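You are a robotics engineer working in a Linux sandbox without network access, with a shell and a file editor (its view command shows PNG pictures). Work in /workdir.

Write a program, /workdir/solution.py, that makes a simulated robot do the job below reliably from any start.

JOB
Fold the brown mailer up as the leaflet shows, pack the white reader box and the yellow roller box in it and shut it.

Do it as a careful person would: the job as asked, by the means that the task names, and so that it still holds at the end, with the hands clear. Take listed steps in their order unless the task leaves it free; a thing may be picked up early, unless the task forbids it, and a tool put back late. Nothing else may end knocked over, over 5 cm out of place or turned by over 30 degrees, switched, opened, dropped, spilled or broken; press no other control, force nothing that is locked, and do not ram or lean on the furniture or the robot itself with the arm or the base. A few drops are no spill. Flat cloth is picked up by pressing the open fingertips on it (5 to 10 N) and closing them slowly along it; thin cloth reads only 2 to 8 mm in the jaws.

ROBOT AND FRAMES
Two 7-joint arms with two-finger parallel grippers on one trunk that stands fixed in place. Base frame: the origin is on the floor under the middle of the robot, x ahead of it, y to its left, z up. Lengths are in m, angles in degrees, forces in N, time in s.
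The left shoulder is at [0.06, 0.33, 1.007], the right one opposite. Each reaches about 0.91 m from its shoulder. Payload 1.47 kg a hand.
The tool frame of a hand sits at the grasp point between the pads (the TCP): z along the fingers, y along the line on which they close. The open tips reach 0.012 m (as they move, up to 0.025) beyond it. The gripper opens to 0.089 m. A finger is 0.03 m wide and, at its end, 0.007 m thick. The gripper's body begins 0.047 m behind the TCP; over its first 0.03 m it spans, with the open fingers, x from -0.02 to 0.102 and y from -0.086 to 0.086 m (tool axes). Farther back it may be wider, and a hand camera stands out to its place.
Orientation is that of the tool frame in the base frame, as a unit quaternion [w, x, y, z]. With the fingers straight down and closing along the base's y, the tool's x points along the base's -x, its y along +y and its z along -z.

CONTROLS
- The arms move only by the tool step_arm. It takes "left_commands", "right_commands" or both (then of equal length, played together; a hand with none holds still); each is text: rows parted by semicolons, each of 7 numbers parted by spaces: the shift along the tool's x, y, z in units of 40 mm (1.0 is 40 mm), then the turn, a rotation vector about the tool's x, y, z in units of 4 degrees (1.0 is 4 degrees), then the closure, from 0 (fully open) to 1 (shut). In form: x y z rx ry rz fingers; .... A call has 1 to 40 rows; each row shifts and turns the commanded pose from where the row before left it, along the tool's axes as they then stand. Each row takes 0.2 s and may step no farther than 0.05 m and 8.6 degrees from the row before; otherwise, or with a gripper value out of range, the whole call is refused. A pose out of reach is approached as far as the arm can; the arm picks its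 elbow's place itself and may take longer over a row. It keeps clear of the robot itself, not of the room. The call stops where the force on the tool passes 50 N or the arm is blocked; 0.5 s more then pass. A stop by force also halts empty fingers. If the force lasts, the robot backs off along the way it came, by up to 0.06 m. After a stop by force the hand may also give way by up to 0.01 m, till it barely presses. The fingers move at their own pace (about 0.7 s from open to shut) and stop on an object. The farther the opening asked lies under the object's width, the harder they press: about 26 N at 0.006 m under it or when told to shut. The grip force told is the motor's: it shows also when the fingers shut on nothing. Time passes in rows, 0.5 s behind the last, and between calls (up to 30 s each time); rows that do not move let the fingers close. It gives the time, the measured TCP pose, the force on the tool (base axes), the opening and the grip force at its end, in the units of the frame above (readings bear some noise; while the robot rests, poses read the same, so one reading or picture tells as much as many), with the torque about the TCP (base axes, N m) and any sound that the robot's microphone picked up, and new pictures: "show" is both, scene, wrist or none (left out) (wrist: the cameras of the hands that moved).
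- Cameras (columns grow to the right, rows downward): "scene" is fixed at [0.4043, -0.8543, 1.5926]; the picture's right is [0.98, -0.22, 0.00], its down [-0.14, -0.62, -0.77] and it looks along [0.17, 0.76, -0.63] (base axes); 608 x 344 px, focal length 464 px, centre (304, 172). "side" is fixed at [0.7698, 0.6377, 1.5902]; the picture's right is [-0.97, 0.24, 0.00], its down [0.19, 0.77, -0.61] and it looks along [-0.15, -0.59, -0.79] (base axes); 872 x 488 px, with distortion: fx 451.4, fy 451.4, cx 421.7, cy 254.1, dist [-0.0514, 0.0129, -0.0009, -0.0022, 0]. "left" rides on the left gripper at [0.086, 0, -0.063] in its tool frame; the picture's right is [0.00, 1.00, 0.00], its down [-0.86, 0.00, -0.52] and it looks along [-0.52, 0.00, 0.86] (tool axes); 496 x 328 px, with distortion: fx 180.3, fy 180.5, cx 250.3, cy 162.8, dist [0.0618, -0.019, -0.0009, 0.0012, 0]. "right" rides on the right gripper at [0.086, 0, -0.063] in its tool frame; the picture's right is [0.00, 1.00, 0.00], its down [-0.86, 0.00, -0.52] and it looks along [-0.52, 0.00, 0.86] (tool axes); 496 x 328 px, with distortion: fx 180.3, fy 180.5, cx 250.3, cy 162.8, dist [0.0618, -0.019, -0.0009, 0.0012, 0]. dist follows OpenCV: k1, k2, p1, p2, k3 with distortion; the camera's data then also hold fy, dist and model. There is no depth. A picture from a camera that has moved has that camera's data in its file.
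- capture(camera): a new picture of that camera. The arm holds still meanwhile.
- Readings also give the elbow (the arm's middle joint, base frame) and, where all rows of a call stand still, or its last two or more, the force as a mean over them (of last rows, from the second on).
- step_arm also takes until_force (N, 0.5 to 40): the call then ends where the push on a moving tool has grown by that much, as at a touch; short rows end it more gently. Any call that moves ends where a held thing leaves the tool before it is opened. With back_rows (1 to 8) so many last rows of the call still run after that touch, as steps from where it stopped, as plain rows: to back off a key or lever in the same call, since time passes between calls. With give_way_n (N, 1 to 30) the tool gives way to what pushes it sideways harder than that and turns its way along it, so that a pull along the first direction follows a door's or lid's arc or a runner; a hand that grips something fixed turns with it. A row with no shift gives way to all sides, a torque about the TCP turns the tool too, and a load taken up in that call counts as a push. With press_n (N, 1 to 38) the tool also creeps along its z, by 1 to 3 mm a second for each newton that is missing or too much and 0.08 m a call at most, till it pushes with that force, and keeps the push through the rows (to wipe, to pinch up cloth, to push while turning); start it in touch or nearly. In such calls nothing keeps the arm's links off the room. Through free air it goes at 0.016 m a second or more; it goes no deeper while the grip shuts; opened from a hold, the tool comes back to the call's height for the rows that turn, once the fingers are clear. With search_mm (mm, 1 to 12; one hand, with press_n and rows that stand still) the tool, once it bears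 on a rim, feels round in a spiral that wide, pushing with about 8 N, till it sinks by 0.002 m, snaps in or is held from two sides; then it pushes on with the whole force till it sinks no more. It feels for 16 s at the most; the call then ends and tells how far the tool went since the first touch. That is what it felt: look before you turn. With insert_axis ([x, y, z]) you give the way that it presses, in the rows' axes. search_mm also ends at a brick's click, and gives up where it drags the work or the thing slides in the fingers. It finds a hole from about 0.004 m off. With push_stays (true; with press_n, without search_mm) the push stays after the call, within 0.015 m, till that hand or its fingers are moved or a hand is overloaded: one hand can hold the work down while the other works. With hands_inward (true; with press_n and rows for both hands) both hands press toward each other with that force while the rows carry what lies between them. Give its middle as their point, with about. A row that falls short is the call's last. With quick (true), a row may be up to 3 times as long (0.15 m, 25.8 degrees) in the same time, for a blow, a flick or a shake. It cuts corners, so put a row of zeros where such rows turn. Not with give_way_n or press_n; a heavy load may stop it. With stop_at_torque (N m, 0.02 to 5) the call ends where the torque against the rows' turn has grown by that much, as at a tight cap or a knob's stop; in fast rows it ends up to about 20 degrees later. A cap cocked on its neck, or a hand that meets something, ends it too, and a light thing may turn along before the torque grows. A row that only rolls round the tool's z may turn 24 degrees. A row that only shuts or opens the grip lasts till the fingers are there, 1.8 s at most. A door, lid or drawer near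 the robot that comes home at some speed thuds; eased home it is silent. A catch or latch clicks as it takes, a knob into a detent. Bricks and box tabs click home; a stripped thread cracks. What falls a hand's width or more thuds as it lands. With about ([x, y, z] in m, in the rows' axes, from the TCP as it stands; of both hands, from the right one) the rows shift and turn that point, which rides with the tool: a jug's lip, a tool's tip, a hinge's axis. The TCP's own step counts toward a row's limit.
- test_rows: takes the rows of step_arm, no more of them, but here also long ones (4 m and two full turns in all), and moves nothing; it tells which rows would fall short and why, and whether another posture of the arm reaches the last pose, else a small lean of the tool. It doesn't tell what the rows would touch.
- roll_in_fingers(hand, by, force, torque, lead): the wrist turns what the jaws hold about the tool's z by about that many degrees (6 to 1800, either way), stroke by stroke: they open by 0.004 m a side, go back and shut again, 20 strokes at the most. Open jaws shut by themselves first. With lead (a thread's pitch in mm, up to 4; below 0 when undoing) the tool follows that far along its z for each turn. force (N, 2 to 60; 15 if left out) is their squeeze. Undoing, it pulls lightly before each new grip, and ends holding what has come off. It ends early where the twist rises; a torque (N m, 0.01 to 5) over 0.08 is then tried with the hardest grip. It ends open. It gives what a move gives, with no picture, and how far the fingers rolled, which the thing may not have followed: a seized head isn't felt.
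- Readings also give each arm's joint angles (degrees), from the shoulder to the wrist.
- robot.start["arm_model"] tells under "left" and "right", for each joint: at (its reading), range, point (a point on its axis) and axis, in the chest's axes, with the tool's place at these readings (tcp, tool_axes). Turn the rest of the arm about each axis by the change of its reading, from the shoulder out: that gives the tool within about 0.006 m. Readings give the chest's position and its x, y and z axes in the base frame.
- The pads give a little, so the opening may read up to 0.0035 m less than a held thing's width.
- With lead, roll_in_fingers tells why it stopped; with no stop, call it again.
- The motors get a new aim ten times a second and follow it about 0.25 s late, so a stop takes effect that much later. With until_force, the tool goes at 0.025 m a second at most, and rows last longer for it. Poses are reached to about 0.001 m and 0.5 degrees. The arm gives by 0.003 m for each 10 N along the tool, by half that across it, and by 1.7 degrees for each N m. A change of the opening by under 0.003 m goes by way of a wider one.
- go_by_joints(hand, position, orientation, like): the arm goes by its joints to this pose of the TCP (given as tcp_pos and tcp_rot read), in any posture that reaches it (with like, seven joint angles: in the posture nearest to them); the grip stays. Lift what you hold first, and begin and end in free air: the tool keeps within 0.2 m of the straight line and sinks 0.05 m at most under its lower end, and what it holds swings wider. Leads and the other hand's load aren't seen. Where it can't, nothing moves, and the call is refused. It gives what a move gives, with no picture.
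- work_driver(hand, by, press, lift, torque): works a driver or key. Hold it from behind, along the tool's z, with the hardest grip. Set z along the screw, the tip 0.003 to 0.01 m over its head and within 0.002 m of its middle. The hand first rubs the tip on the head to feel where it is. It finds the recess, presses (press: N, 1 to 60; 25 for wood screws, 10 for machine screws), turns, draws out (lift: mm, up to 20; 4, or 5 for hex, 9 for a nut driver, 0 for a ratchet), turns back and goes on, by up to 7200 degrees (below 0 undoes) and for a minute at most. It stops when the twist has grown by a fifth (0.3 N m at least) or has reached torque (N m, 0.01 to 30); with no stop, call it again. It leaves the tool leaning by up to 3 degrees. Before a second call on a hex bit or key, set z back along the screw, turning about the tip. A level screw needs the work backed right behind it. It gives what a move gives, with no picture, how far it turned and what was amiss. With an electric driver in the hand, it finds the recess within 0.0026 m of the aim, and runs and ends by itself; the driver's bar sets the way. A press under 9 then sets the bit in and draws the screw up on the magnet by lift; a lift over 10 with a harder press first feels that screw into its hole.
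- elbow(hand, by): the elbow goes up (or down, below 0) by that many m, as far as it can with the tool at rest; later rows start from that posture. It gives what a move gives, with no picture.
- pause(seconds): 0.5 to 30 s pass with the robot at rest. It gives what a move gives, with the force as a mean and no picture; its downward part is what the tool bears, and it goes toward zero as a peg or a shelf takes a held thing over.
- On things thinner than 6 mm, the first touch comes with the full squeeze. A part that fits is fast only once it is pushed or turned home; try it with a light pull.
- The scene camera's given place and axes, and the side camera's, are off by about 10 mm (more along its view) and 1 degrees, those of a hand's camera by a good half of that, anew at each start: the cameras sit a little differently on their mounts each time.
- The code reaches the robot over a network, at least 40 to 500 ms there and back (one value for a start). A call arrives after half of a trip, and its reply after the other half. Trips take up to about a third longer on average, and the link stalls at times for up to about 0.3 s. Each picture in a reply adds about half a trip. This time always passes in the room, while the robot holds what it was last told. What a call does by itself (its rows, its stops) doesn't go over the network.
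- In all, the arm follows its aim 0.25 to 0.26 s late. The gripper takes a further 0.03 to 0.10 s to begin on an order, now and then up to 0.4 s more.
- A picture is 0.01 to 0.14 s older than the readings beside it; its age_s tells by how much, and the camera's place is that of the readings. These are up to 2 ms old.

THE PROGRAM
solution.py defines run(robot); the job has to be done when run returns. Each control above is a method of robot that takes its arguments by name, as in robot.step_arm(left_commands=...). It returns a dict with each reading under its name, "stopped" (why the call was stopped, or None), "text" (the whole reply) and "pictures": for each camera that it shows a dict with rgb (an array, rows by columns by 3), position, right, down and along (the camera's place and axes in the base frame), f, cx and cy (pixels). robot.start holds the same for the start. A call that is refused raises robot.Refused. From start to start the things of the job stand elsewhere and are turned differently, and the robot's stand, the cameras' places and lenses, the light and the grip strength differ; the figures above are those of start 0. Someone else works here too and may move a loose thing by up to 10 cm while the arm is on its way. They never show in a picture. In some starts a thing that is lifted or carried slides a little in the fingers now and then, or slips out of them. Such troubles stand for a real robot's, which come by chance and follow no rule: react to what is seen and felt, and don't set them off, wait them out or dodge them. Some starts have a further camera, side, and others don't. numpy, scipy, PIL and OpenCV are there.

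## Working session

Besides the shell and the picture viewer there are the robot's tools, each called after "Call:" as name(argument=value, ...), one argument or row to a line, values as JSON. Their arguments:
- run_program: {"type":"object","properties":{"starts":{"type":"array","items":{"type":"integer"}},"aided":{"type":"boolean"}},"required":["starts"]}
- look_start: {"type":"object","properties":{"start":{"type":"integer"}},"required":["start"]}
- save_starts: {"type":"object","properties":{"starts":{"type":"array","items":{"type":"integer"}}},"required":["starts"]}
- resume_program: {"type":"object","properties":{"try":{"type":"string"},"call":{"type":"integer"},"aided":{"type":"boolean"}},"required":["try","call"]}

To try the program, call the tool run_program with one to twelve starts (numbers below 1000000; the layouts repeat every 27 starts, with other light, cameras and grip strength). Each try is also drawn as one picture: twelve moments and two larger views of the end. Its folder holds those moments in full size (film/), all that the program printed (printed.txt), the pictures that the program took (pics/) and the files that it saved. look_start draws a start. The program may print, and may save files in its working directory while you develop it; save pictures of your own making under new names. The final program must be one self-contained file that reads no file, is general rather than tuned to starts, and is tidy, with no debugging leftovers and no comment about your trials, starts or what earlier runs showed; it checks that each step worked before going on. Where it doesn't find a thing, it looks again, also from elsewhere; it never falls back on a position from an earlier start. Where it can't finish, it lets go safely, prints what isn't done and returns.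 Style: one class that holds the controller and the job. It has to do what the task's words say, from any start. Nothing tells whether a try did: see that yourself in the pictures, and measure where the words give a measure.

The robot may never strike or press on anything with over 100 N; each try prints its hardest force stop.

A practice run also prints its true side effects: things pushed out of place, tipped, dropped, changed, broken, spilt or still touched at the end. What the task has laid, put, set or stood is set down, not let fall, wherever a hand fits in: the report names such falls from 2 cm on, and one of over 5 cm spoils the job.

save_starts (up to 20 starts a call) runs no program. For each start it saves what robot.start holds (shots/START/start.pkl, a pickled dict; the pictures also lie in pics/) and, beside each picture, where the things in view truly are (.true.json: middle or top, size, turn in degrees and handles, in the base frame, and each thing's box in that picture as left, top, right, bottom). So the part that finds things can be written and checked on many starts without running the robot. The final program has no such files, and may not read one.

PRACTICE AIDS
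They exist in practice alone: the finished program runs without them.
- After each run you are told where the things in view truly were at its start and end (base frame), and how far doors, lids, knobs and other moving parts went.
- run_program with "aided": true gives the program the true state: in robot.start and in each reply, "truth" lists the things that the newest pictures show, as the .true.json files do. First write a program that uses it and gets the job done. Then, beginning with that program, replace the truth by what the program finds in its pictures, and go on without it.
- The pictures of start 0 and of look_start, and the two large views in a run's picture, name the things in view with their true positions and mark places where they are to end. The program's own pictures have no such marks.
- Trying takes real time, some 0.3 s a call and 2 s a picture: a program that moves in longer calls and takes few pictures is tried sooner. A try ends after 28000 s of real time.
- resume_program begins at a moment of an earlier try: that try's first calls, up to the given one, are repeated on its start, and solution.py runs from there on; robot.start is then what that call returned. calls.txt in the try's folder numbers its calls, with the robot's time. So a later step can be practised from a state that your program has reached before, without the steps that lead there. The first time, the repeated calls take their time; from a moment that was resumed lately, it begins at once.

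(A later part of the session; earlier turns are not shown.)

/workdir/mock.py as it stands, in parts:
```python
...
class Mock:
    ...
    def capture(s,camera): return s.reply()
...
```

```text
truly, at the start (base frame, m): brown mailer middle [0.405, -0.097, 0.741], turned -71.0 degrees; white reader box middle [0.663, -0.306, 0.749], turned 5.0 degrees; brown mailer inside top [0.408, -0.096, 0.743], turned -71.0 degrees; yellow roller box middle [0.692, 0.213, 0.749], turned -141.0 degrees; cover sheet middle [0.51, 0.52, 0.776], turned 0.0 degrees; brown mailer right inner wall middle [0.467, -0.283, 0.741], turned to 0.0 degrees (shut 90.0, open 0.0); brown mailer right wall top middle [0.457, -0.252, 0.741], turned to 0.0 degrees (shut 90.0, open 0.0); brown mailer right outer wall middle [0.446, -0.219, 0.741], turned to -0.0 degrees (shut 90.0, open 0.0); sheet rest middle [0.51, 0.52, 0.757], turned 0.0 degrees; green display box middle [0.359, -0.342, 0.749], turned -68.0 degrees; brown mailer right front ear middle [0.362, -0.238, 0.741], turned to -0.0 degrees (shut 90.0, open 0.0); brown mailer right back ear middle [0.524, -0.184, 0.741], turned to 0.0 degrees (shut 90.0, open 0.0); blue battery middle [0.553, -0.413, 0.749], turned -98.0 degrees; brown mailer right lid wing middle [0.604, -0.146, 0.741], turned to 0.0 degrees (shut 90.0, open 0.0); short divider middle [0.41, 0.82, 0.756], turned -90.0 degrees; short divider middle [0.38, 0.82, 0.756], turned -90.0 degrees
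truly, at the end (base frame, m): brown mailer middle [0.425, -0.12, 0.741], turned -87.0 degrees; white reader box middle [0.427, -0.15, 0.752], turned -176.0 degrees; brown mailer inside top [0.429, -0.12, 0.743], turned -87.0 degrees; yellow roller box middle [0.426, -0.096, 0.752], turned -177.0 degrees; brown mailer right wall top middle [0.43, -0.215, 0.803], turned to 83.8 degrees (shut 90.0, open 0.0); brown mailer left wall top middle [0.421, -0.025, 0.803], turned to 82.1 degrees (shut 90.0, open 0.0); brown mailer right front ear middle [0.398, -0.217, 0.771], turned to 89.5 degrees (shut 90.0, open 0.0); brown mailer right outer wall middle [0.43, -0.219, 0.772], turned to 89.6 degrees (shut 90.0, open 0.0); brown mailer right lid wing middle [0.43, -0.207, 0.778], turned to 89.0 degrees (shut 90.0, open 0.0); green display box middle [0.359, -0.342, 0.749], turned -68.0 degrees; brown mailer right inner wall middle [0.43, -0.211, 0.773], turned to 95.5 degrees (shut 90.0, open 0.0); brown mailer left outer wall middle [0.421, -0.022, 0.772], turned to 89.6 degrees (shut 90.0, open 0.0); brown mailer left lid wing middle [0.422, -0.033, 0.778], turned to 89.0 degrees (shut 90.0, open 0.0); brown mailer left front ear middle [0.389, -0.027, 0.771], turned to 89.5 degrees (shut 90.0, open 0.0); brown mailer left inner wall middle [0.421, -0.029, 0.773], turned to 97.2 degrees (shut 90.0, open 0.0); brown mailer left back ear middle [0.452, -0.024, 0.77], turned to 89.5 degrees (shut 90.0, open 0.0)
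truly, parts that move: brown mailer right inner wall turns from 90 (shut) to 0 (open) degrees: 0 at the start, 0 to 102 on the way, 95.5 at the end; brown mailer right wall top turns from 90 (shut) to 0 (open) degrees: 0 at the start, 0 to 99 on the way, 83.8 at the end; brown mailer right outer wall turns from 90 (shut) to 0 (open) degrees: -0 at the start, -0 to 90.7 on the way, 89.6 at the end; brown mailer right front ear turns from 90 (shut) to 0 (open) degrees: -0 at the start, -16.7 to 145.7 on the way, 89.5 at the end; brown mailer right back ear turns from 90 (shut) to 0 (open) degrees: 0 at the start, -4.8 to 147.3 on the way, 89.5 at the end; brown mailer right lid wing turns from 90 (shut) to 0 (open) degrees: 0 at the start, -16.3 to 158.4 on the way, 89 at the end; brown mailer back wall turns from 90 (shut) to 0 (open) degrees: -0 at the start, -0 to 139.7 on the way, 91.2 at the end; brown mailer left lid wing turns from 90 (shut) to 0 (open) degrees: 0 at the start, 0 to 157.3 on the way, 89 at the end
Trying to pack the yellow roller box: the yellow roller box has slipped from the fingers
The mailer is folded, packed and shut.

start 3049: the program ran to its end; ended at 611 s after 325 calls; force stops 0; side effects: none; picture: runs/125_start3049/film.png
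truly, at the start (base frame, m): brown mailer middle [0.459, 0.057, 0.741], turned -91.0 degrees; white reader box middle [0.629, -0.265, 0.749], turned 149.0 degrees; brown mailer inside top [0.463, 0.057, 0.743], turned -91.0 degrees; yellow roller box middle [0.692, 0.27, 0.749], turned 107.0 degrees; brown mailer right inner wall middle [0.458, -0.139, 0.741], turned to 0.0 degrees (shut 90.0, open 0.0); brown mailer right wall top middle [0.458, -0.106, 0.741], turned to 0.0 degrees (shut 90.0, open 0.0); brown mailer right outer wall middle [0.458, -0.072, 0.741], turned to -0.0 degrees (shut 90.0, open 0.0); brown mailer right back ear middle [0.544, -0.064, 0.741], turned to 0.0 degrees (shut 90.0, open 0.0); brown mailer right front ear middle [0.373, -0.062, 0.741], turned to -0.0 degrees (shut 90.0, open 0.0); blue battery middle [0.618, -0.196, 0.749], turned -84.0 degrees; green display box middle [0.507, -0.306, 0.749], turned -100.0 degrees; brown mailer left front ear middle [0.375, 0.178, 0.741], turned to -0.0 degrees (shut 90.0, open 0.0); brown mailer left wall top middle [0.461, 0.22, 0.741], turned to 0.0 degrees (shut 90.0, open 0.0); brown mailer left inner wall middle [0.461, 0.253, 0.741], turned to 0.0 degrees (shut 90.0, open 0.0); brown mailer right lid wing middle [0.631, -0.054, 0.741], turned to 0.0 degrees (shut 90.0, open 0.0); brown mailer left outer wall middle [0.461, 0.186, 0.741], turned to -0.0 degrees (shut 90.0, open 0.0)
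truly, at the end (base frame, m): brown mailer middle [0.455, 0.053, 0.741], turned -91.0 degrees; white reader box middle [0.457, 0.026, 0.752], turned 179.0 degrees; brown mailer inside top [0.459, 0.053, 0.743], turned -91.0 degrees; yellow roller box middle [0.455, 0.08, 0.752], turned 179.0 degrees; brown mailer right wall top middle [0.453, -0.042, 0.803], turned to 83.0 degrees (shut 90.0, open 0.0); brown mailer left wall top middle [0.458, 0.148, 0.803], turned to 81.7 degrees (shut 90.0, open 0.0); brown mailer right outer wall middle [0.453, -0.045, 0.772], turned to 89.6 degrees (shut 90.0, open 0.0); brown mailer right lid wing middle [0.454, -0.034, 0.778], turned to 89.0 degrees (shut 90.0, open 0.0); brown mailer right front ear middle [0.421, -0.041, 0.771], turned to 89.5 degrees (shut 90.0, open 0.0); brown mailer right inner wall middle [0.453, -0.038, 0.773], turned to 96.3 degrees (shut 90.0, open 0.0); brown mailer left front ear middle [0.426, 0.149, 0.771], turned to 89.5 degrees (shut 90.0, open 0.0); brown mailer left outer wall middle [0.458, 0.152, 0.772], turned to 89.6 degrees (shut 90.0, open 0.0); brown mailer left lid wing middle [0.458, 0.141, 0.778], turned to 89.0 degrees (shut 90.0, open 0.0); brown mailer left inner wall middle [0.457, 0.145, 0.773], turned to 97.6 degrees (shut 90.0, open 0.0); brown mailer right back ear middle [0.484, -0.043, 0.77], turned to 89.5 degrees (shut 90.0, open 0.0); brown mailer left back ear middle [0.488, 0.148, 0.77], turned to 89.5 degrees (shut 90.0, open 0.0)
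truly, parts that move: brown mailer right inner wall turns from 90 (shut) to 0 (open) degrees: 0 at the start, 0 to 109 on the way, 96.3 at the end; brown mailer right wall top turns from 90 (shut) to 0 (open) degrees: 0 at the start, 0 to 99.1 on the way, 83 at the end; brown mailer right outer wall turns from 90 (shut) to 0 (open) degrees: -0 at the start, -0 to 91.2 on the way, 89.6 at the end; brown mailer right back ear turns from 90 (shut) to 0 (open) degrees: 0 at the start, -3.9 to 146.8 on the way, 89.5 at the end; brown mailer right front ear turns from 90 (shut) to 0 (open) degrees: -0 at the start, -15 to 148.5 on the way, 89.5 at the end; brown mailer left front ear turns from 90 (shut) to 0 (open) degrees: -0 at the start, -15 to 144.9 on the way, 89.5 at the end; brown mailer left wall top turns from 90 (shut) to 0 (open) degrees: 0 at the start, -0.1 to 99 on the way, 81.7 at the end; brown mailer left inner wall turns from 90 (shut) to 0 (open) degrees: 0 at the start, 0 to 109.9 on the way, 97.6 at the end
The mailer is folded, packed and shut.

start 3050: the program ran to its end; ended at 658 s after 339 calls; force stops 0; side effects: none; picture: runs/125_start3050/film.png
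truly, at the start (base frame, m): brown mailer middle [0.578, 0.095, 0.741], turned -93.0 degrees; white reader box middle [0.742, -0.184, 0.749], turned 39.0 degrees; brown mailer inside top [0.582, 0.095, 0.743], turned -93.0 degrees; yellow roller box middle [0.778, 0.443, 0.749], turned 89.0 degrees; cover sheet middle [0.66, 0.72, 0.776], turned 0.0 degrees; red keypad box middle [0.579, 0.432, 0.749], turned -65.0 degrees; sheet rest middle [0.66, 0.72, 0.757], turned 0.0 degrees
truly, at the end (base frame, m): brown mailer middle [0.511, 0.099, 0.741], turned -96.0 degrees; white reader box middle [0.511, 0.072, 0.752], turned -5.0 degrees; brown mailer inside top [0.515, 0.098, 0.743], turned -96.0 degrees; yellow roller box middle [0.517, 0.124, 0.752], turned -4.0 degrees; brown mailer right wall top middle [0.502, 0.004, 0.803], turned to 82.9 degrees (shut 90.0, open 0.0); brown mailer left wall top middle [0.52, 0.194, 0.803], turned to 82.3 degrees (shut 90.0, open 0.0); brown mailer right outer wall middle [0.501, 0.001, 0.772], turned to 89.6 degrees (shut 90.0, open 0.0); brown mailer right lid wing middle [0.503, 0.012, 0.778], turned to 89.0 degrees (shut 90.0, open 0.0); brown mailer right inner wall middle [0.502, 0.008, 0.773], turned to 96.4 degrees (shut 90.0, open 0.0); brown mailer right front ear middle [0.47, 0.007, 0.771], turned to 89.5 degrees (shut 90.0, open 0.0); brown mailer left front ear middle [0.488, 0.197, 0.771], turned to 89.5 degrees (shut 90.0, open 0.0); brown mailer right back ear middle [0.532, 0.001, 0.77], turned to 89.5 degrees (shut 90.0, open 0.0); brown mailer left outer wall middle [0.52, 0.197, 0.772], turned to 89.6 degrees (shut 90.0, open 0.0); brown mailer left lid wing middle [0.52, 0.186, 0.778], turned to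 89.0 degrees (shut 90.0, open 0.0); brown mailer left inner wall middle [0.52, 0.19, 0.773], turned to 97.0 degrees (shut 90.0, open 0.0); brown mailer left back ear middle [0.551, 0.191, 0.77], turned to 89.5 degrees (shut 90.0, open 0.0)
truly, parts that move: brown mailer right inner wall turns from 90 (shut) to 0 (open) degrees: 0 at the start, 0 to 109.7 on the way, 96.4 at the end; brown mailer right wall top turns from 90 (shut) to 0 (open) degrees: 0 at the start, 0 to 99.2 on the way, 82.9 at the end; brown mailer right front ear turns from 90 (shut) to 0 (open) degrees: -0 at the start, -13.4 to 148.6 on the way, 89.5 at the end; brown mailer right outer wall turns from 90 (shut) to 0 (open) degrees: -0 at the start, -0 to 91.3 on the way, 89.6 at the end; brown mailer right back ear turns from 90 (shut) to 0 (open) degrees: 0 at the start, -3.8 to 146.5 on the way, 89.5 at the end; brown mailer front wall turns from 90 (shut) to 0 (open) degrees: 0 at the start, -2.1 to 142.2 on the way, 89 at the end; brown mailer right lid wing turns from 90 (shut) to 0 (open) degrees: 0 at the start, -13.7 to 158 on the way, 89 at the end; brown mailer left front ear turns from 90 (shut) to 0 (open) degrees: -0 at the start, -13.4 to 146.6 on the way, 89.5 at the end
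The mailer is folded, packed and shut.

start 3051: the program ran to its end; ended at 658 s after 347 calls; force stops 0; side effects: none; picture: runs/125_start3051/film.png
truly, at the start (base frame, m): brown mailer middle [0.553, 0.097, 0.742], turned -75.0 degrees; white reader box middle [0.653, -0.307, 0.749], turned 39.0 degrees; brown mailer inside top [0.557, 0.098, 0.743], turned -75.0 degrees; yellow roller box middle [0.806, 0.377, 0.749], turned -85.0 degrees; green display box middle [0.471, -0.212, 0.749], turned -115.0 degrees; brown mailer right front ear middle [0.5, -0.04, 0.742], turned to -0.0 degrees (shut 90.0, open 0.0); brown mailer right inner wall middle [0.603, -0.092, 0.742], turned to -0.0 degrees (shut 90.0, open 0.0); brown mailer right wall top middle [0.594, -0.06, 0.742], turned to -0.0 degrees (shut 90.0, open 0.0); brown mailer right outer wall middle [0.586, -0.027, 0.742], turned to 0.0 degrees (shut 90.0, open 0.0); blue battery middle [0.655, -0.137, 0.749], turned -87.0 degrees; brown mailer front wall middle [0.469, 0.075, 0.742], turned to -0.0 degrees (shut 90.0, open 0.0); cover sheet middle [0.61, 0.67, 0.776], turned 0.0 degrees; sheet rest middle [0.61, 0.67, 0.757], turned 0.0 degrees; brown mailer right back ear middle [0.666, 0.003, 0.742], turned to -0.0 degrees (shut 90.0, open 0.0); red keypad box middle [0.518, 0.384, 0.749], turned -108.0 degrees
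truly, at the end (base frame, m): brown mailer middle [0.465, 0.085, 0.741], turned -92.0 degrees; white reader box middle [0.467, 0.058, 0.752], turned -2.0 degrees; brown mailer inside top [0.469, 0.085, 0.743], turned -92.0 degrees; yellow roller box middle [0.472, 0.109, 0.752], turned 179.0 degrees; brown mailer right wall top middle [0.462, -0.01, 0.803], turned to 82.7 degrees (shut 90.0, open 0.0); brown mailer left wall top middle [0.468, 0.18, 0.803], turned to 83.4 degrees (shut 90.0, open 0.0); brown mailer right outer wall middle [0.462, -0.013, 0.772], turned to 89.6 degrees (shut 90.0, open 0.0); brown mailer right lid wing middle [0.463, -0.002, 0.778], turned to 89.0 degrees (shut 90.0, open 0.0); brown mailer right front ear middle [0.43, -0.009, 0.771], turned to 89.5 degrees (shut 90.0, open 0.0); brown mailer right inner wall middle [0.462, -0.006, 0.773], turned to 96.6 degrees (shut 90.0, open 0.0); brown mailer left outer wall middle [0.468, 0.183, 0.772], turned to 89.6 degrees (shut 90.0, open 0.0); brown mailer left front ear middle [0.436, 0.181, 0.771], turned to 89.5 degrees (shut 90.0, open 0.0); brown mailer left lid wing middle [0.469, 0.172, 0.778], turned to 89.0 degrees (shut 90.0, open 0.0); brown mailer left inner wall middle [0.468, 0.176, 0.773], turned to 95.9 degrees (shut 90.0, open 0.0); brown mailer right back ear middle [0.493, -0.011, 0.77], turned to 89.5 degrees (shut 90.0, open 0.0); brown mailer left back ear middle [0.499, 0.179, 0.77], turned to 89.5 degrees (shut 90.0, open 0.0)
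truly, parts that move: brown mailer right front ear turns from 90 (shut) to 0 (open) degrees: -0 at the start, -12.1 to 148.4 on the way, 89.5 at the end; brown mailer right inner wall turns from 90 (shut) to 0 (open) degrees: -0 at the start, -0 to 109.2 on the way, 96.6 at the end; brown mailer right wall top turns from 90 (shut) to 0 (open) degrees: -0 at the start, -0 to 98.9 on the way, 82.7 at the end; brown mailer right outer wall turns from 90 (shut) to 0 (open) degrees: 0 at the start, 0 to 90.6 on the way, 89.6 at the end; brown mailer front wall turns from 90 (shut) to 0 (open) degrees: -0 at the start, -0.9 to 141.6 on the way, 89.1 at the end; brown mailer right back ear turns from 90 (shut) to 0 (open) degrees: -0 at the start, -4.1 to 146.6 on the way, 89.5 at the end; brown mailer left front ear turns from 90 (shut) to 0 (open) degrees: -0 at the start, -12.1 to 147.9 on the way, 89.5 at the end; brown mailer left outer wall turns from 90 (shut) to 0 (open) degrees: 0 at the start, 0 to 90.4 on the way, 89.6 at the end
The mailer is folded, packed and shut.
```

```bash
cd /workdir; cmp solution.py /tmp/sol_125.py && echo same; python - <<'E'
from PIL import Image, ImageDraw
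import glob
o=Image.new('RGB',(4*400,3*400))
for i,s in enumerate(range(3040,3052)):
    f=sorted(glob.glob(f'runs/125_start{s}/film/*.png'))[-1]
    m=Image.open(f).convert('RGB'); W,H=m.size
    m=m.crop((int(W*.33),int(H*.2),int(W*.33)+int(H*.68),int(H*.88))).resize((400,400),Image.LANCZOS)
    ImageDraw.Draw(m).text((4,4),str(s),fill='yellow'); o.paste(m,((i%4)*400,(i//4)*400))
o.save('/tmp/ends.png')
E
```

```text
same
```

View /tmp/ends.png

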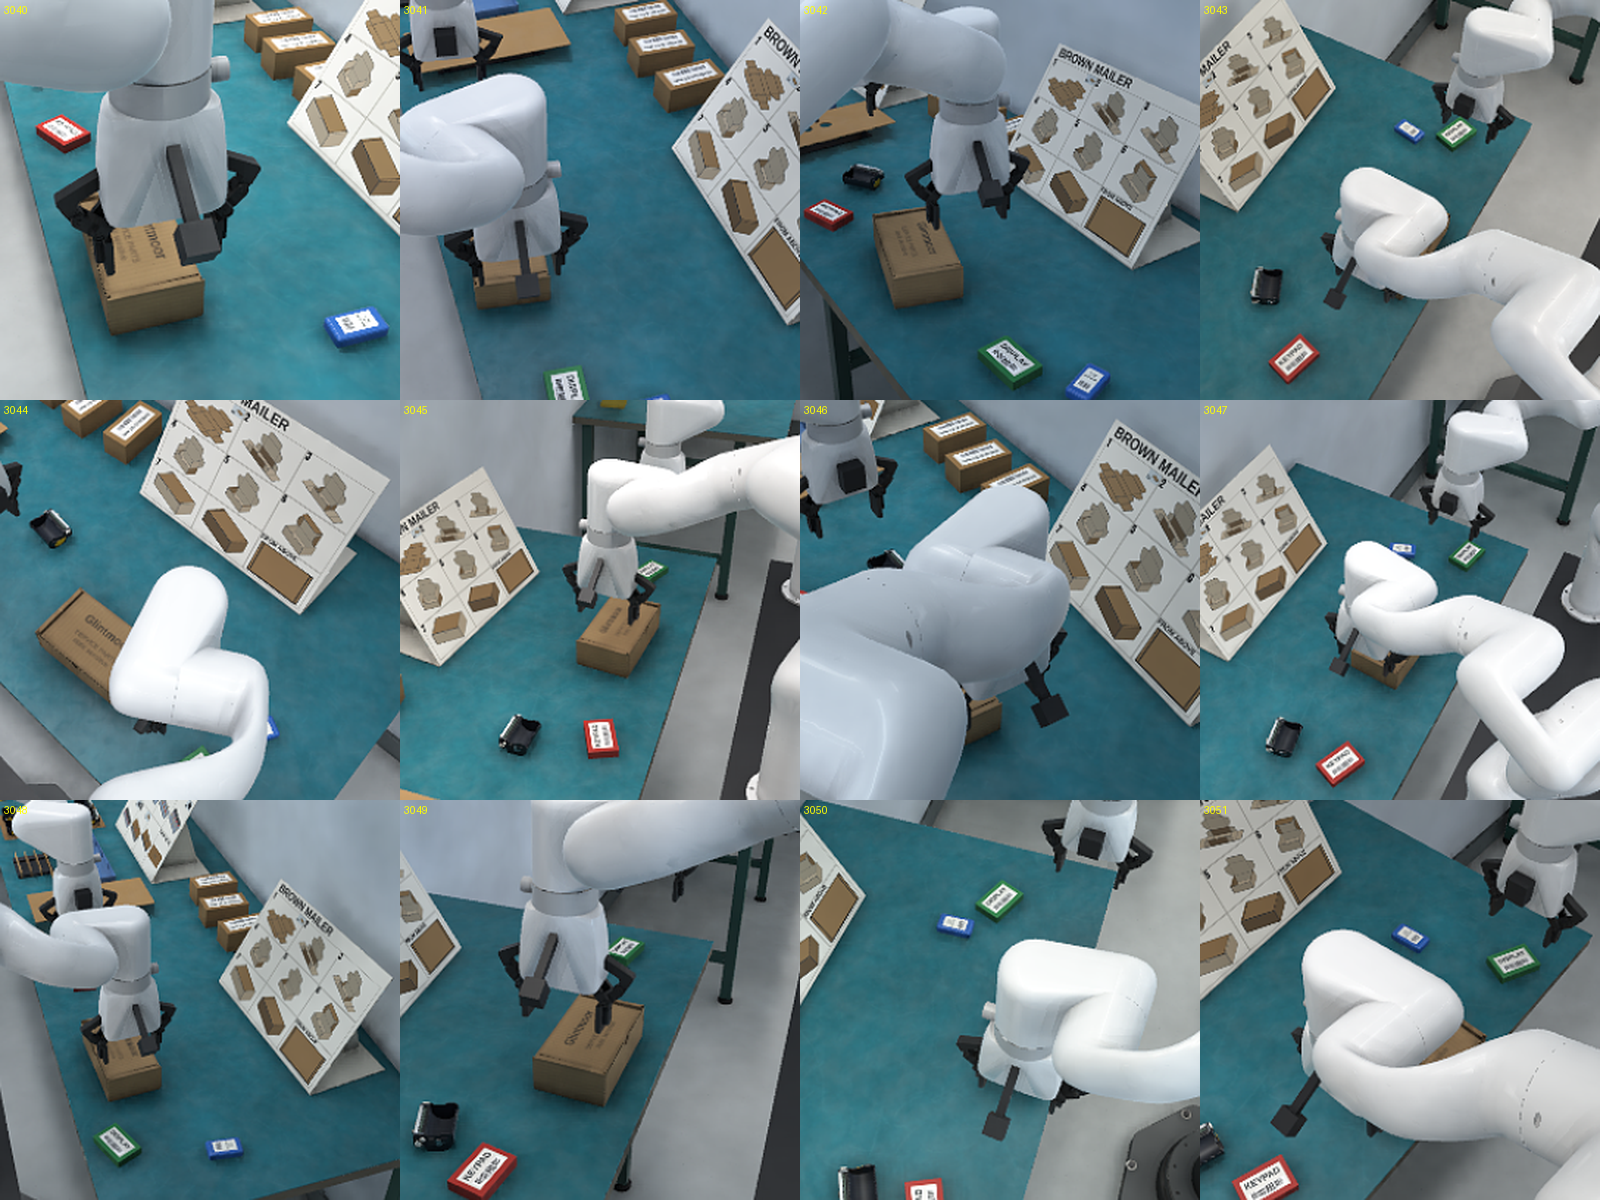

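View /workdir/runs/125_start3040/film.png

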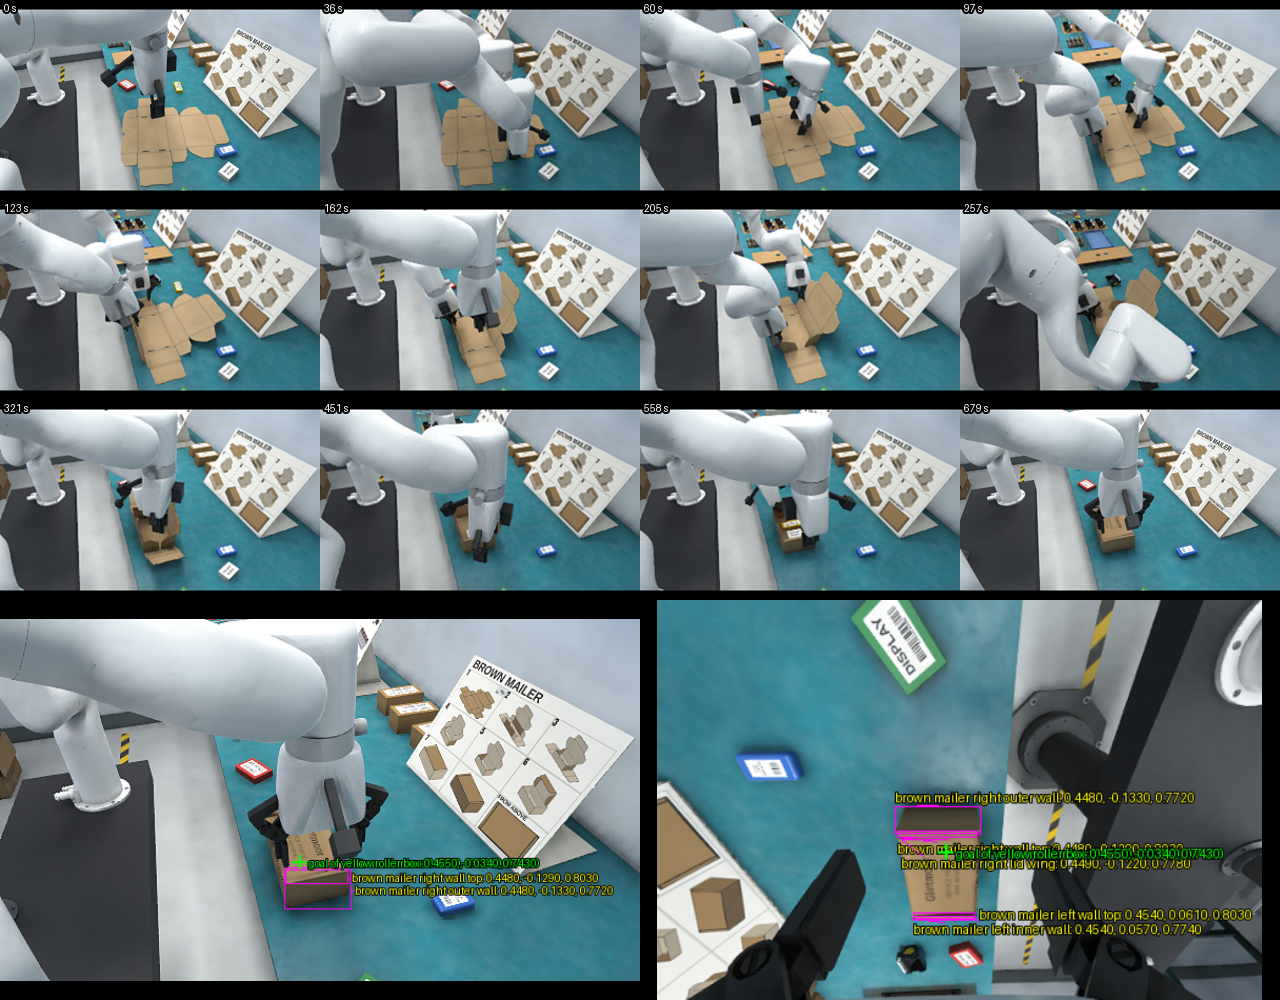

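```bash
cd /workdir; cat src/60_pack.py; for s in 3040 3048; do ls runs/125_start$s/pics | grep png | tail -48 | tr '\n' ' '; echo; done
```

```text
    # ---------------------------------------------------------------- packing

    @staticmethod
    def over_bench(point, camera, rise, width, lean, tilt=0):
        """Waypoint with the lowest corner of the open fingertips just over a point of the bench, plus a rise.

        The point and the camera's bearing are in the robot's frame."""
        axes = yawed(camera) @ rotation((1, 0, 0), tilt) @ downward(0, lean, 0)
        height = max(2.5 + 15 * sind(abs(lean)) + (width / 2 + 4.6) * sind(abs(tilt)), 6.5) + rise
        closure = closure_for(width)
        return np.array([point[0], point[1], BENCH + height]) - axes[:, 2] * tip_reach(closure), axes, closure

    def clearance(self, waypoint):
        """How far a hand stays from the mailer and from other things, taken to be as tall as they are wide."""
        middles = waypoint[0] + HAND_SPHERES[:, :3] @ waypoint[1].T
        to_card = np.linalg.norm(middles[:, None] - self.rims(self.state())[0], axis=2).min(1)
        heights = 6 * ndimage.distance_transform_edt(self.blocked) + 20 * self.blocked
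        cells = (middles[:, :2] - (AREA[0][0], AREA[1][0])) / 5
        over = middles[:, 2] - BENCH - ndimage.map_coordinates(heights, cells.T, order=1, mode='nearest')
        return (np.minimum(to_card, over) - HAND_SPHERES[:, 3]).min()

    def choose_grasp(self, box):
        """Hand, camera bearing, lean and tilt with which a box can be gripped across its width."""
        nearer = RIGHT if box['middle'][1] < self.origin[1] else LEFT
        for side in (nearer, -nearer):
            for lean, tilt, skew in GRASPS:
                for camera in sorted((box['yaw'] + skew, box['yaw'] + skew + 180), key=cosd):
                    low, high = (self.over_bench(box['middle'], camera, rise, 50, lean, tilt) for rise in (0, 90))
                    if (abs(self.wrist_roll(side, low)) < 168 and self.clearance(low) > 3
                            and self.within_reach(side, low) and self.within_reach(side, high)):
                        return side, camera, lean, tilt
        raise RuntimeError('the box is out of reach')

    def swivel(self, side, start, end):
        """Waypoints from one to another, within reach and with the wrist rolling the way that its range allows."""
        bearings = [np.degrees(np.arctan2(axes[1, 0], axes[0, 0])) for _, axes, _ in (start, end)]
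        roll = self.wrist_roll(side, end) - self.wrist_roll(side, start)
        turn = roll + wrap(bearings[1] - bearings[0] - roll)
        return [self.drawn_in(side, (start[0] + (end[0] - start[0]) * share,
                                     yawed(turn * share) @ blend(start[1], yawed(-turn) @ end[1], share), end[2]))
                for share in np.linspace(0, 1, 2 + int(abs(turn) // 34))[1:-1]] + [end]

    def within_reach(self, side, waypoint):
        """Whether the arm reaches a waypoint with a little to spare."""
        position, axes, _ = waypoint
        return self.posture(side, (position + (position - self.shoulder(side)) / 60, axes))[1] < 1

    def drawn_in(self, side, waypoint):
        """The waypoint, brought level toward the shoulder if it is too far out."""
        position, axes, closure = waypoint
        inward = (self.shoulder(side) - position) * (1, 1, 0)
        trials = ((position + share * inward, axes, closure) for share in (0, 0.02, 0.04, 0.07))
        return next((trial for trial in trials if self.within_reach(side, trial)), waypoint)

    def look_inside(self, name, side, u):
        """Look for a box from close above a place in the mailer. Tells whether it lies in there."""
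        self.move({side: [self.at((u, 20, 190), downward(-90, 8, -90), 0)]})
        self.look()
        self.boxes[name] = self.find_box(name, self.shots(side))
        self.move({side: [self.station(side, -120, 260)]})
        return self.packed(name)

    def search_box(self, name):
        """Look for a box in the mailer and on both sides of it."""
        near = RIGHT if GOODS[name]['u'] > 0 else LEFT
        self.park(-near, 260)
        self.ready(near, -120)
        if self.look_inside(name, near, GOODS[name]['u']):
            return
        for side in HAND:
            self.ready(side, 0)
        for stations in (((110, -40, 0), (240, 120, 90)), ((350, -60, 0), (350, 150, 60))):
            views = []
            for u, v, camera in stations:
                self.move({side: [self.at((u, v, 270), downward(camera), side=side, place=(*self.origin[:2], -90))]
                           for side in HAND})
                views += self.shots(RIGHT, LEFT)
            self.boxes[name] = self.find_box(name, views)
            if self.boxes[name]:
                break
        for side in HAND:
            self.park(side, 260)
        if not self.boxes[name]:
            raise RuntimeError('the %s is not in sight' % name)

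    def pick_up(self, name):
        """Look at a box from above, grip it and lift it. Gives the hand and its lean."""
        for _ in range(4):
            if not self.boxes[name]:
                self.search_box(name)
            expected = self.boxes[name]
            side, camera, lean, tilt = self.choose_grasp(expected)
            self.park(-side, 260)
            self.park(side, 280)
            above = self.over_bench(expected['middle'], camera, 90, JAWS, lean, tilt)
            self.move({side: self.swivel(side, self.here(side), self.shifted(above, (0, 0, 70))) + [above]})
            box = self.boxes[name] = self.find_box(name, self.shots(side))
            skew = box and wrap(box['yaw'] - expected['yaw'], 180)
            if box and np.linalg.norm(box['middle'] - expected['middle']) < 20 and abs(skew) < 20:
                camera += skew
                width = box['size'][1]

                def around(rise, gap):
                    return self.over_bench(box['middle'], camera, rise, width + gap, lean, tilt)

                self.move({side: [around(rise, 18) for rise in (60, 40, box['size'][2] + 4)]})
                self.move({side: [around(0, 18)]}, until_force=8)
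                if not self.reading['stopped']:
                    self.move({side: [around(0, gap) for gap in (8, 2, -8, -8)]})
                    self.move({side: [self.here(side, (0, 0, rise)) for rise in (5, 20, 42)]})
                    if abs(self.opening(side) - width) < 5:
                        self.holds[side] = 'box'
                        return side, lean
                self.move({side: [self.here(side, closure=closure_for(width + 18))] * 2})
            self.move({side: [self.here(side, (0, 0, 180 - self.tip(side)[2]))]})
            self.boxes[name] = self.find_box(name, self.shots(side))
        raise RuntimeError('the %s could not be picked up' % name)

    def carry(self, name, side, path):
        """Take the held box along waypoints, and make sure that it is still held."""
        self.move({side: [(position, axes, self.closure[side]) for position, axes, _ in path]})
        if abs(self.opening(side) - self.boxes[name]['size'][1]) > 4:
            self.boxes[name] = self.holds[side] = None
            raise RuntimeError('the %s has slipped from the fingers' % name)

    def set_down(self, name, side, point, camera, lean):
        """Lower the held box till it stands, let go of it and lift the hand."""
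        width = self.boxes[name]['size'][1]
        self.carry(name, side, [self.over_bench(point, camera, rise, width, lean) for rise in (45, 25, 14)])
        self.move({side: [self.over_bench(point, camera, -2, width, lean)[:2] + (self.closure[side],)]}, until_force=4)
        self.holds[side] = None
        self.move({side: [self.here(side, (0, 0, rise), closure_for(width + 10)) for rise in (0, 0, 1, 25, 60, 110)]})
        self.boxes[name] = dict(self.boxes[name], middle=np.array([*point[:2], BENCH + 9]), yaw=camera)

    def set_aside(self, name, side, lean):
        """Put the held box on the nearest free spot that its hand reaches well."""
        grid, taken = self.bench_grid(5), self.blocked | self.reserved
        for other, box in self.boxes.items():
            if box and other != name:
                taken = taken | self.covered(box, 5)
        room = 5 * ndimage.distance_transform_edt(~taken)
        reach = np.linalg.norm((grid - self.shoulder(side))[..., :2], axis=-1)
        cost = (np.linalg.norm(grid - self.boxes[name]['middle'], axis=-1) + 30 * np.maximum(58 - room, 0)
                + 5 * np.maximum(np.abs(reach - 490) - 150, 0))
        spot = grid[np.unravel_index(cost.argmin(), cost.shape)]
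        outward = spot - self.shoulder(side)
        roll = np.clip(self.wrist_roll(side, self.here(side)), -150, 150)
        camera = np.degrees(np.arctan2(outward[1], outward[0])) + roll
        self.carry(name, side, self.swivel(side, self.here(side), self.over_bench(spot, camera, 45, 40, lean)))
        self.set_down(name, side, spot, camera, lean)

    def packed(self, name):
        box = self.boxes[name]
        return box is not None and (np.abs(self.axes.T @ (box['middle'] - self.origin))[:2] < (80, 45)).all()

    def place_for(self, name):
        """Where along u a box is to go: in its usual place, or beside a box that has come to lie there."""
        u = GOODS[name]['u']
        for other in filter(self.packed, GOODS):
            taken = (self.boxes[other]['middle'] - self.origin) @ self.axes[:, 0]
            if abs(taken - u) < 48:
                return taken - np.copysign(52, taken)
        return u

    def pack(self, name):
        """Fetch a box, carry it round the raised lid and set it down in the mailer."""
        if not self.boxes[name]:
            self.search_box(name)
        if self.packed(name):
            return
        side, lean = self.pick_up(name)
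        if lean < 10:
            self.set_aside(name, side, lean)
            side, lean = self.pick_up(name)
        camera, u = self.yaw - 90, self.place_for(name)

        def over(point, rise, turn=0):
            return self.over_bench(self.origin + self.axes @ (*point, 0), camera - side * turn, rise, 40, lean)

        start_u, start_v, _ = self.tip(side)
        way = np.sign(start_u)
        path = [self.here(side, (way * max(310 - abs(start_u), 0) if start_v > -100 else 0, 0, 0))]
        path += self.swivel(side, path[0], over((way * 310, -40), 50, 35))
        self.carry(name, side, path + [over((way * 170, -20), 85, 20), over((u, -10), 85)])
        self.look()
        self.set_down(name, side, self.origin + self.axes @ (u, 3, 0), camera, lean)
        if not self.look_inside(name, side, u):
            raise RuntimeError('the %s is not to be seen in the mailer' % name)
210_right.png 211_left.png 221_right.png 222_left.png 225_right.png 226_left.png 242_right.png 243_left.png 251_right.png 252_left.png 272_right.png 280_right.png 281_left.png 286_right.png 287_left.png 288_right.png 294_left.png 308_right.png 309_left.png 310_left.png 316_right.png 317_left.png 319_right.png 320_left.png 326_left.png 333_right.png 334_left.png 339_right.png 340_left.png 341_left.png 344_right.png 345_left.png 350_right.png 351_left.png 359_right.png 360_left.png 366_right.png 367_left.png 372_right.png 373_left.png 377_right.png 378_left.png 384_right.png 385_left.png 391_right.png 392_left.png 415_right.png 416_left.png 
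211_right.png 212_left.png 220_right.png 221_left.png 224_right.png 225_left.png 242_right.png 243_left.png 250_right.png 251_left.png 271_right.png 278_right.png 279_left.png 284_right.png 285_left.png 286_right.png 291_left.png 305_right.png 306_left.png 307_left.png 313_right.png 314_left.png 316_right.png 317_left.png 324_left.png 330_right.png 331_left.png 336_right.png 337_left.png 339_left.png 342_right.png 343_left.png 347_right.png 348_left.png 357_right.png 358_left.png 363_right.png 364_left.png 369_right.png 370_left.png 375_right.png 376_left.png 381_right.png 382_left.png 389_right.png 390_left.png 414_right.png 415_left.png 
```

```bash
cd /workdir; python - <<'E'
from PIL import Image, ImageDraw
import glob
o=Image.new('RGB',(4*420,5*278))
fs=[(str(s),sorted(glob.glob(f'runs/125_start{s}/pics/*_right.png'))[-1]) for s in range(3040,3052)]
fs+=[('3040 '+n,f'runs/125_start3040/pics/{n}.png') for n in ('294_left','309_left','310_left','341_left')]
fs+=[('3048 '+n,f'runs/125_start3048/pics/{n}.png') for n in ('291_left','306_left','307_left','339_left')]
for i,(t,f) in enumerate(fs):
    m=Image.open(f).convert('RGB').resize((420,278),Image.LANCZOS)
    ImageDraw.Draw(m).text((4,4),t,fill='yellow'); o.paste(m,((i%4)*420,(i//4)*278))
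o.save('/tmp/ends.png')
E
grep -nE "open\(|pickle|truth|import " solution.py; grep -c "^class " solution.py
```

```text
7:import re
9:import cv2
10:import numpy as np
11:from scipy import ndimage, sparse
12:from scipy.sparse.csgraph import dijkstra
13:from scipy.spatial.transform import Rotation
1
```

View /tmp/ends.png

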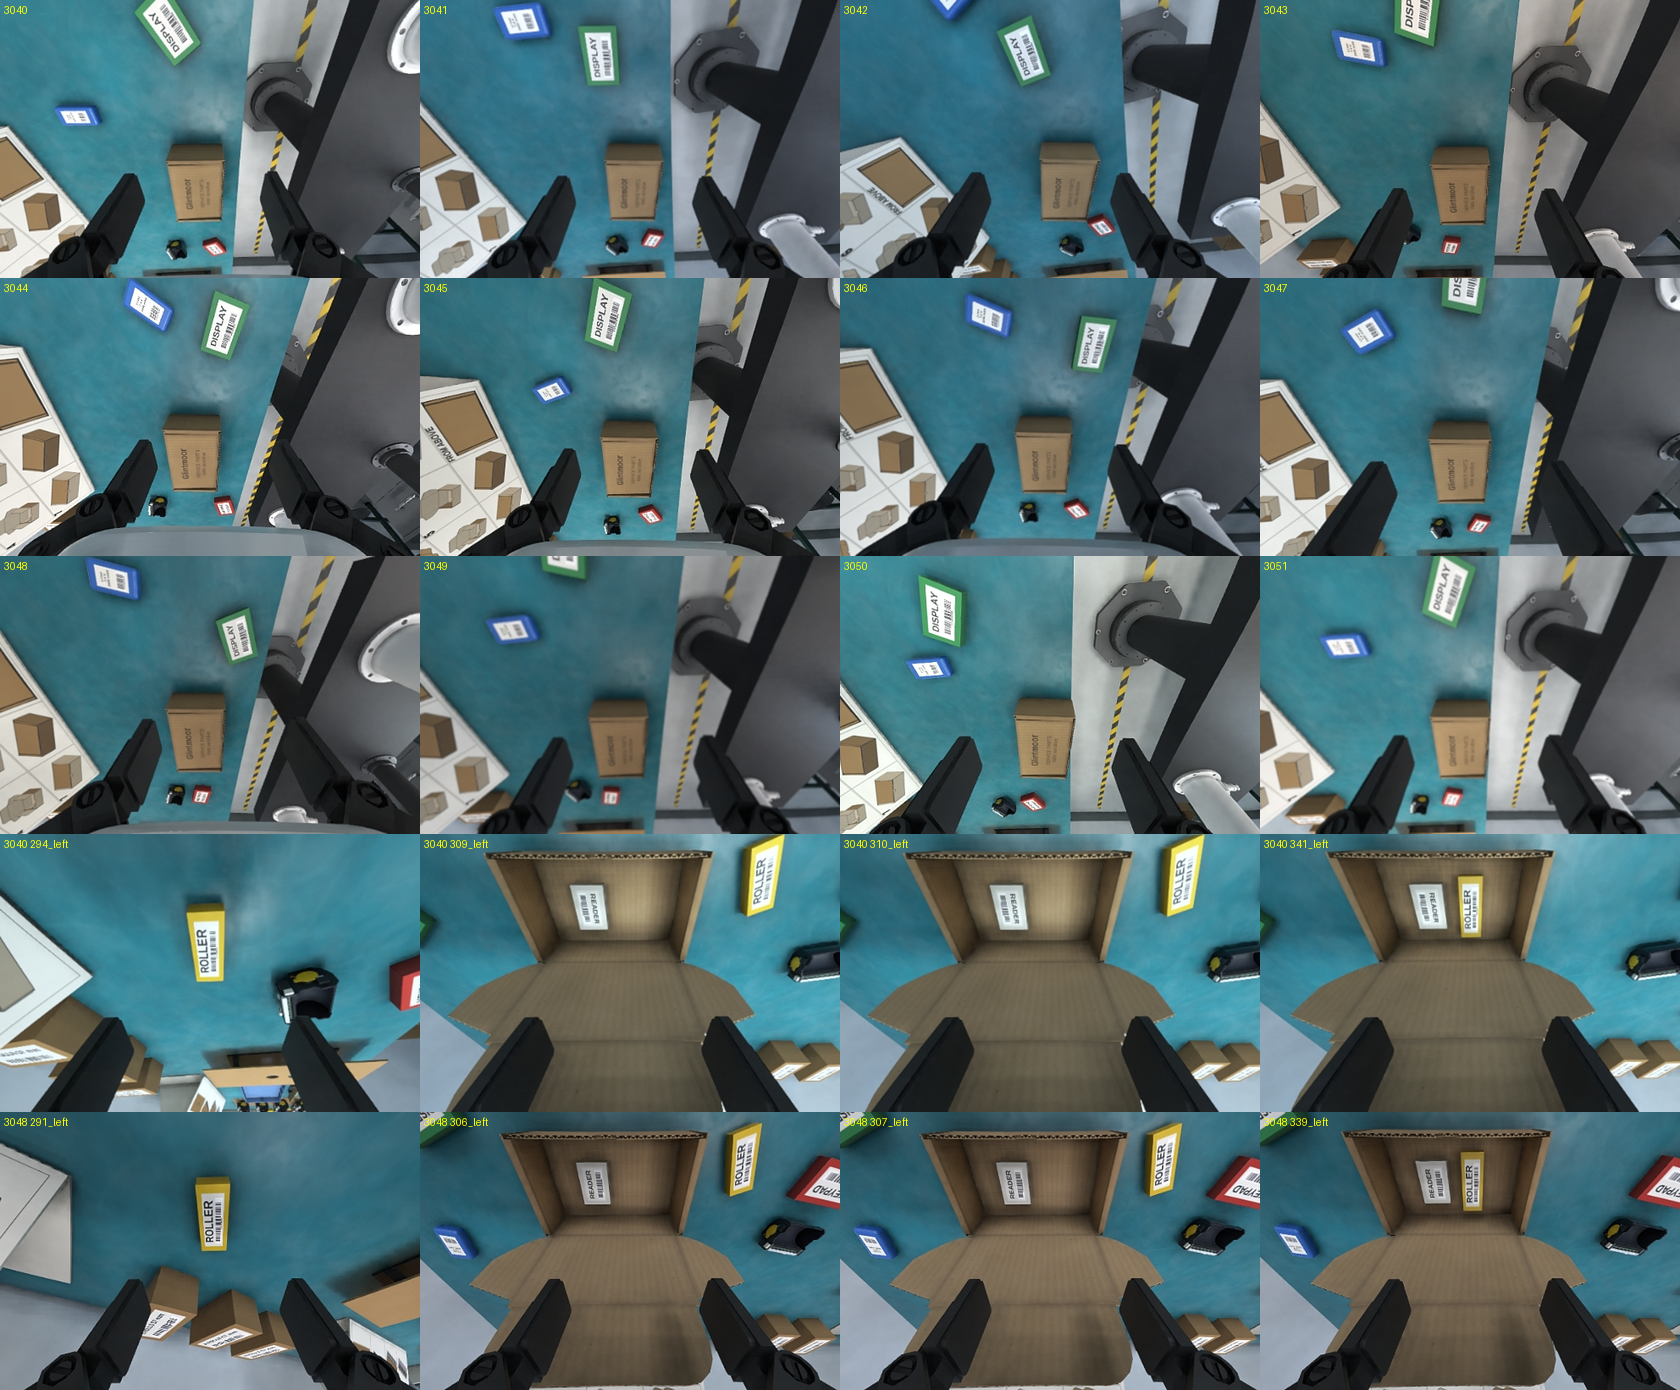

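```bash
cd /workdir; sed -n 250,275p runs/125_start3040/calls.txt | tr '\n' ';'; echo; sed -n 248,272p runs/125_start3048/calls.txt | tr '\n' ';'; echo; grep -l "held thing left" runs/*/log.txt | while read f; do grep -B1 "held thing left" $f | grep -E "pack|pick_up|set_down|set_aside" | cut -c1-150 | sed "s|^|$f |"; done; grep -h "slipped" runs/*/printed.txt | sort | uniq -c; grep -l slipped runs/*/printed.txt
```

```text
250 450.7 s step_arm;251 451.5 s step_arm;252 452.4 s step_arm;253 455.1 s step_arm;254 455.2 s capture;255 461.6 s step_arm;256 463.8 s step_arm;257 465.7 s step_arm;258 467.1 s step_arm;259 471.2 s step_arm;260 472.1 s step_arm;261 473.1 s step_arm;262 474.6 s step_arm;263 476.5 s step_arm;264 477.5 s step_arm;265 478.5 s go_by_joints;266 480.1 s step_arm;267 480.3 s capture;268 480.5 s capture;269 480.8 s capture;270 488.8 s step_arm;271 494.5 s go_by_joints;272 500.2 s go_by_joints;273 502.3 s step_arm;274 502.5 s capture;275 502.7 s capture;
248 459.6 s step_arm;249 460.4 s step_arm;250 461.2 s step_arm;251 464.1 s step_arm;252 464.2 s capture;253 470.6 s step_arm;254 472.1 s step_arm;255 473.9 s step_arm;256 475.1 s step_arm;257 479.6 s step_arm;258 480.5 s step_arm;259 481.5 s step_arm;260 482.9 s step_arm;261 484.7 s step_arm;262 486.4 s step_arm;263 487.7 s go_by_joints;264 490.1 s step_arm;265 490.2 s capture;266 490.4 s capture;267 490.7 s capture;268 498.3 s step_arm;269 503.8 s go_by_joints;270 509.5 s go_by_joints;271 511.4 s step_arm;272 511.6 s capture;
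runs/044_start5/log.txt   45.6 set_aside:1271 R [-174.8  196.1  212.5] 0 F[ 0.6 -0.5 -0.3] L [  45.  -276.4   50.2] 22 F[ 1.4 -1.5  0.4]  
runs/044_start5/log.txt  162.7 set_aside:1271 R [-71.5 250.1 207.7] 0 F[-0.4  0.2  0.5] L [ -48.5 -228.9   51.6] 22 F[ 0.1  0.6 -0.6]  
runs/047_start2/log.txt  368.1 pack:1333 R [308.6 265.6  50.9] 35 F[-0.2 -0.3 -0.2] L [-257.1  -51.9  209.3] 22 F[0.4 0.2 0.4] llw1 lwt81 lfe90 low90 liw98 lbe90 
runs/066_start1021/log.txt  469.1 pack:1440 R [308.9 168.6  46.3] 32 F[-0.2 -0.4 -0.2] L [-258.   -33.   209.6] 22 F[-0.6  0.1  0.2] G0,0 llw1 lwt81 low90 lfe90 rbe90 liw98 lbe9
      4 Trying to pack the white reader box: the white reader box has slipped from the fingers
      3 Trying to pack the yellow roller box: the yellow roller box has slipped from the fingers
      2 Trying to place the blank: the yellow roller box has slipped from the fingers
runs/044_start5/printed.txt
runs/047_start2/printed.txt
runs/066_start1021/printed.txt
runs/079_start2997/printed.txt
runs/079_start3002/printed.txt
runs/097_start3015/printed.txt
runs/125_start3040/printed.txt
runs/125_start3048/printed.txt
```

```bash
cd /workdir; cat > solution.py <<'E'
def run(robot):
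    print(robot.start['text'][:1500])
    for _ in range(1):
        r = robot.capture(camera='left')
        t = r.get('truth')
        for x in (t['things'] if isinstance(t, dict) else t or []):
            if x['name'] in ('brown mailer', 'yellow roller box'): print(x['name'], x['centre'], x['yaw'], x.get('tilt'))
E
```

```text
(no output)
```

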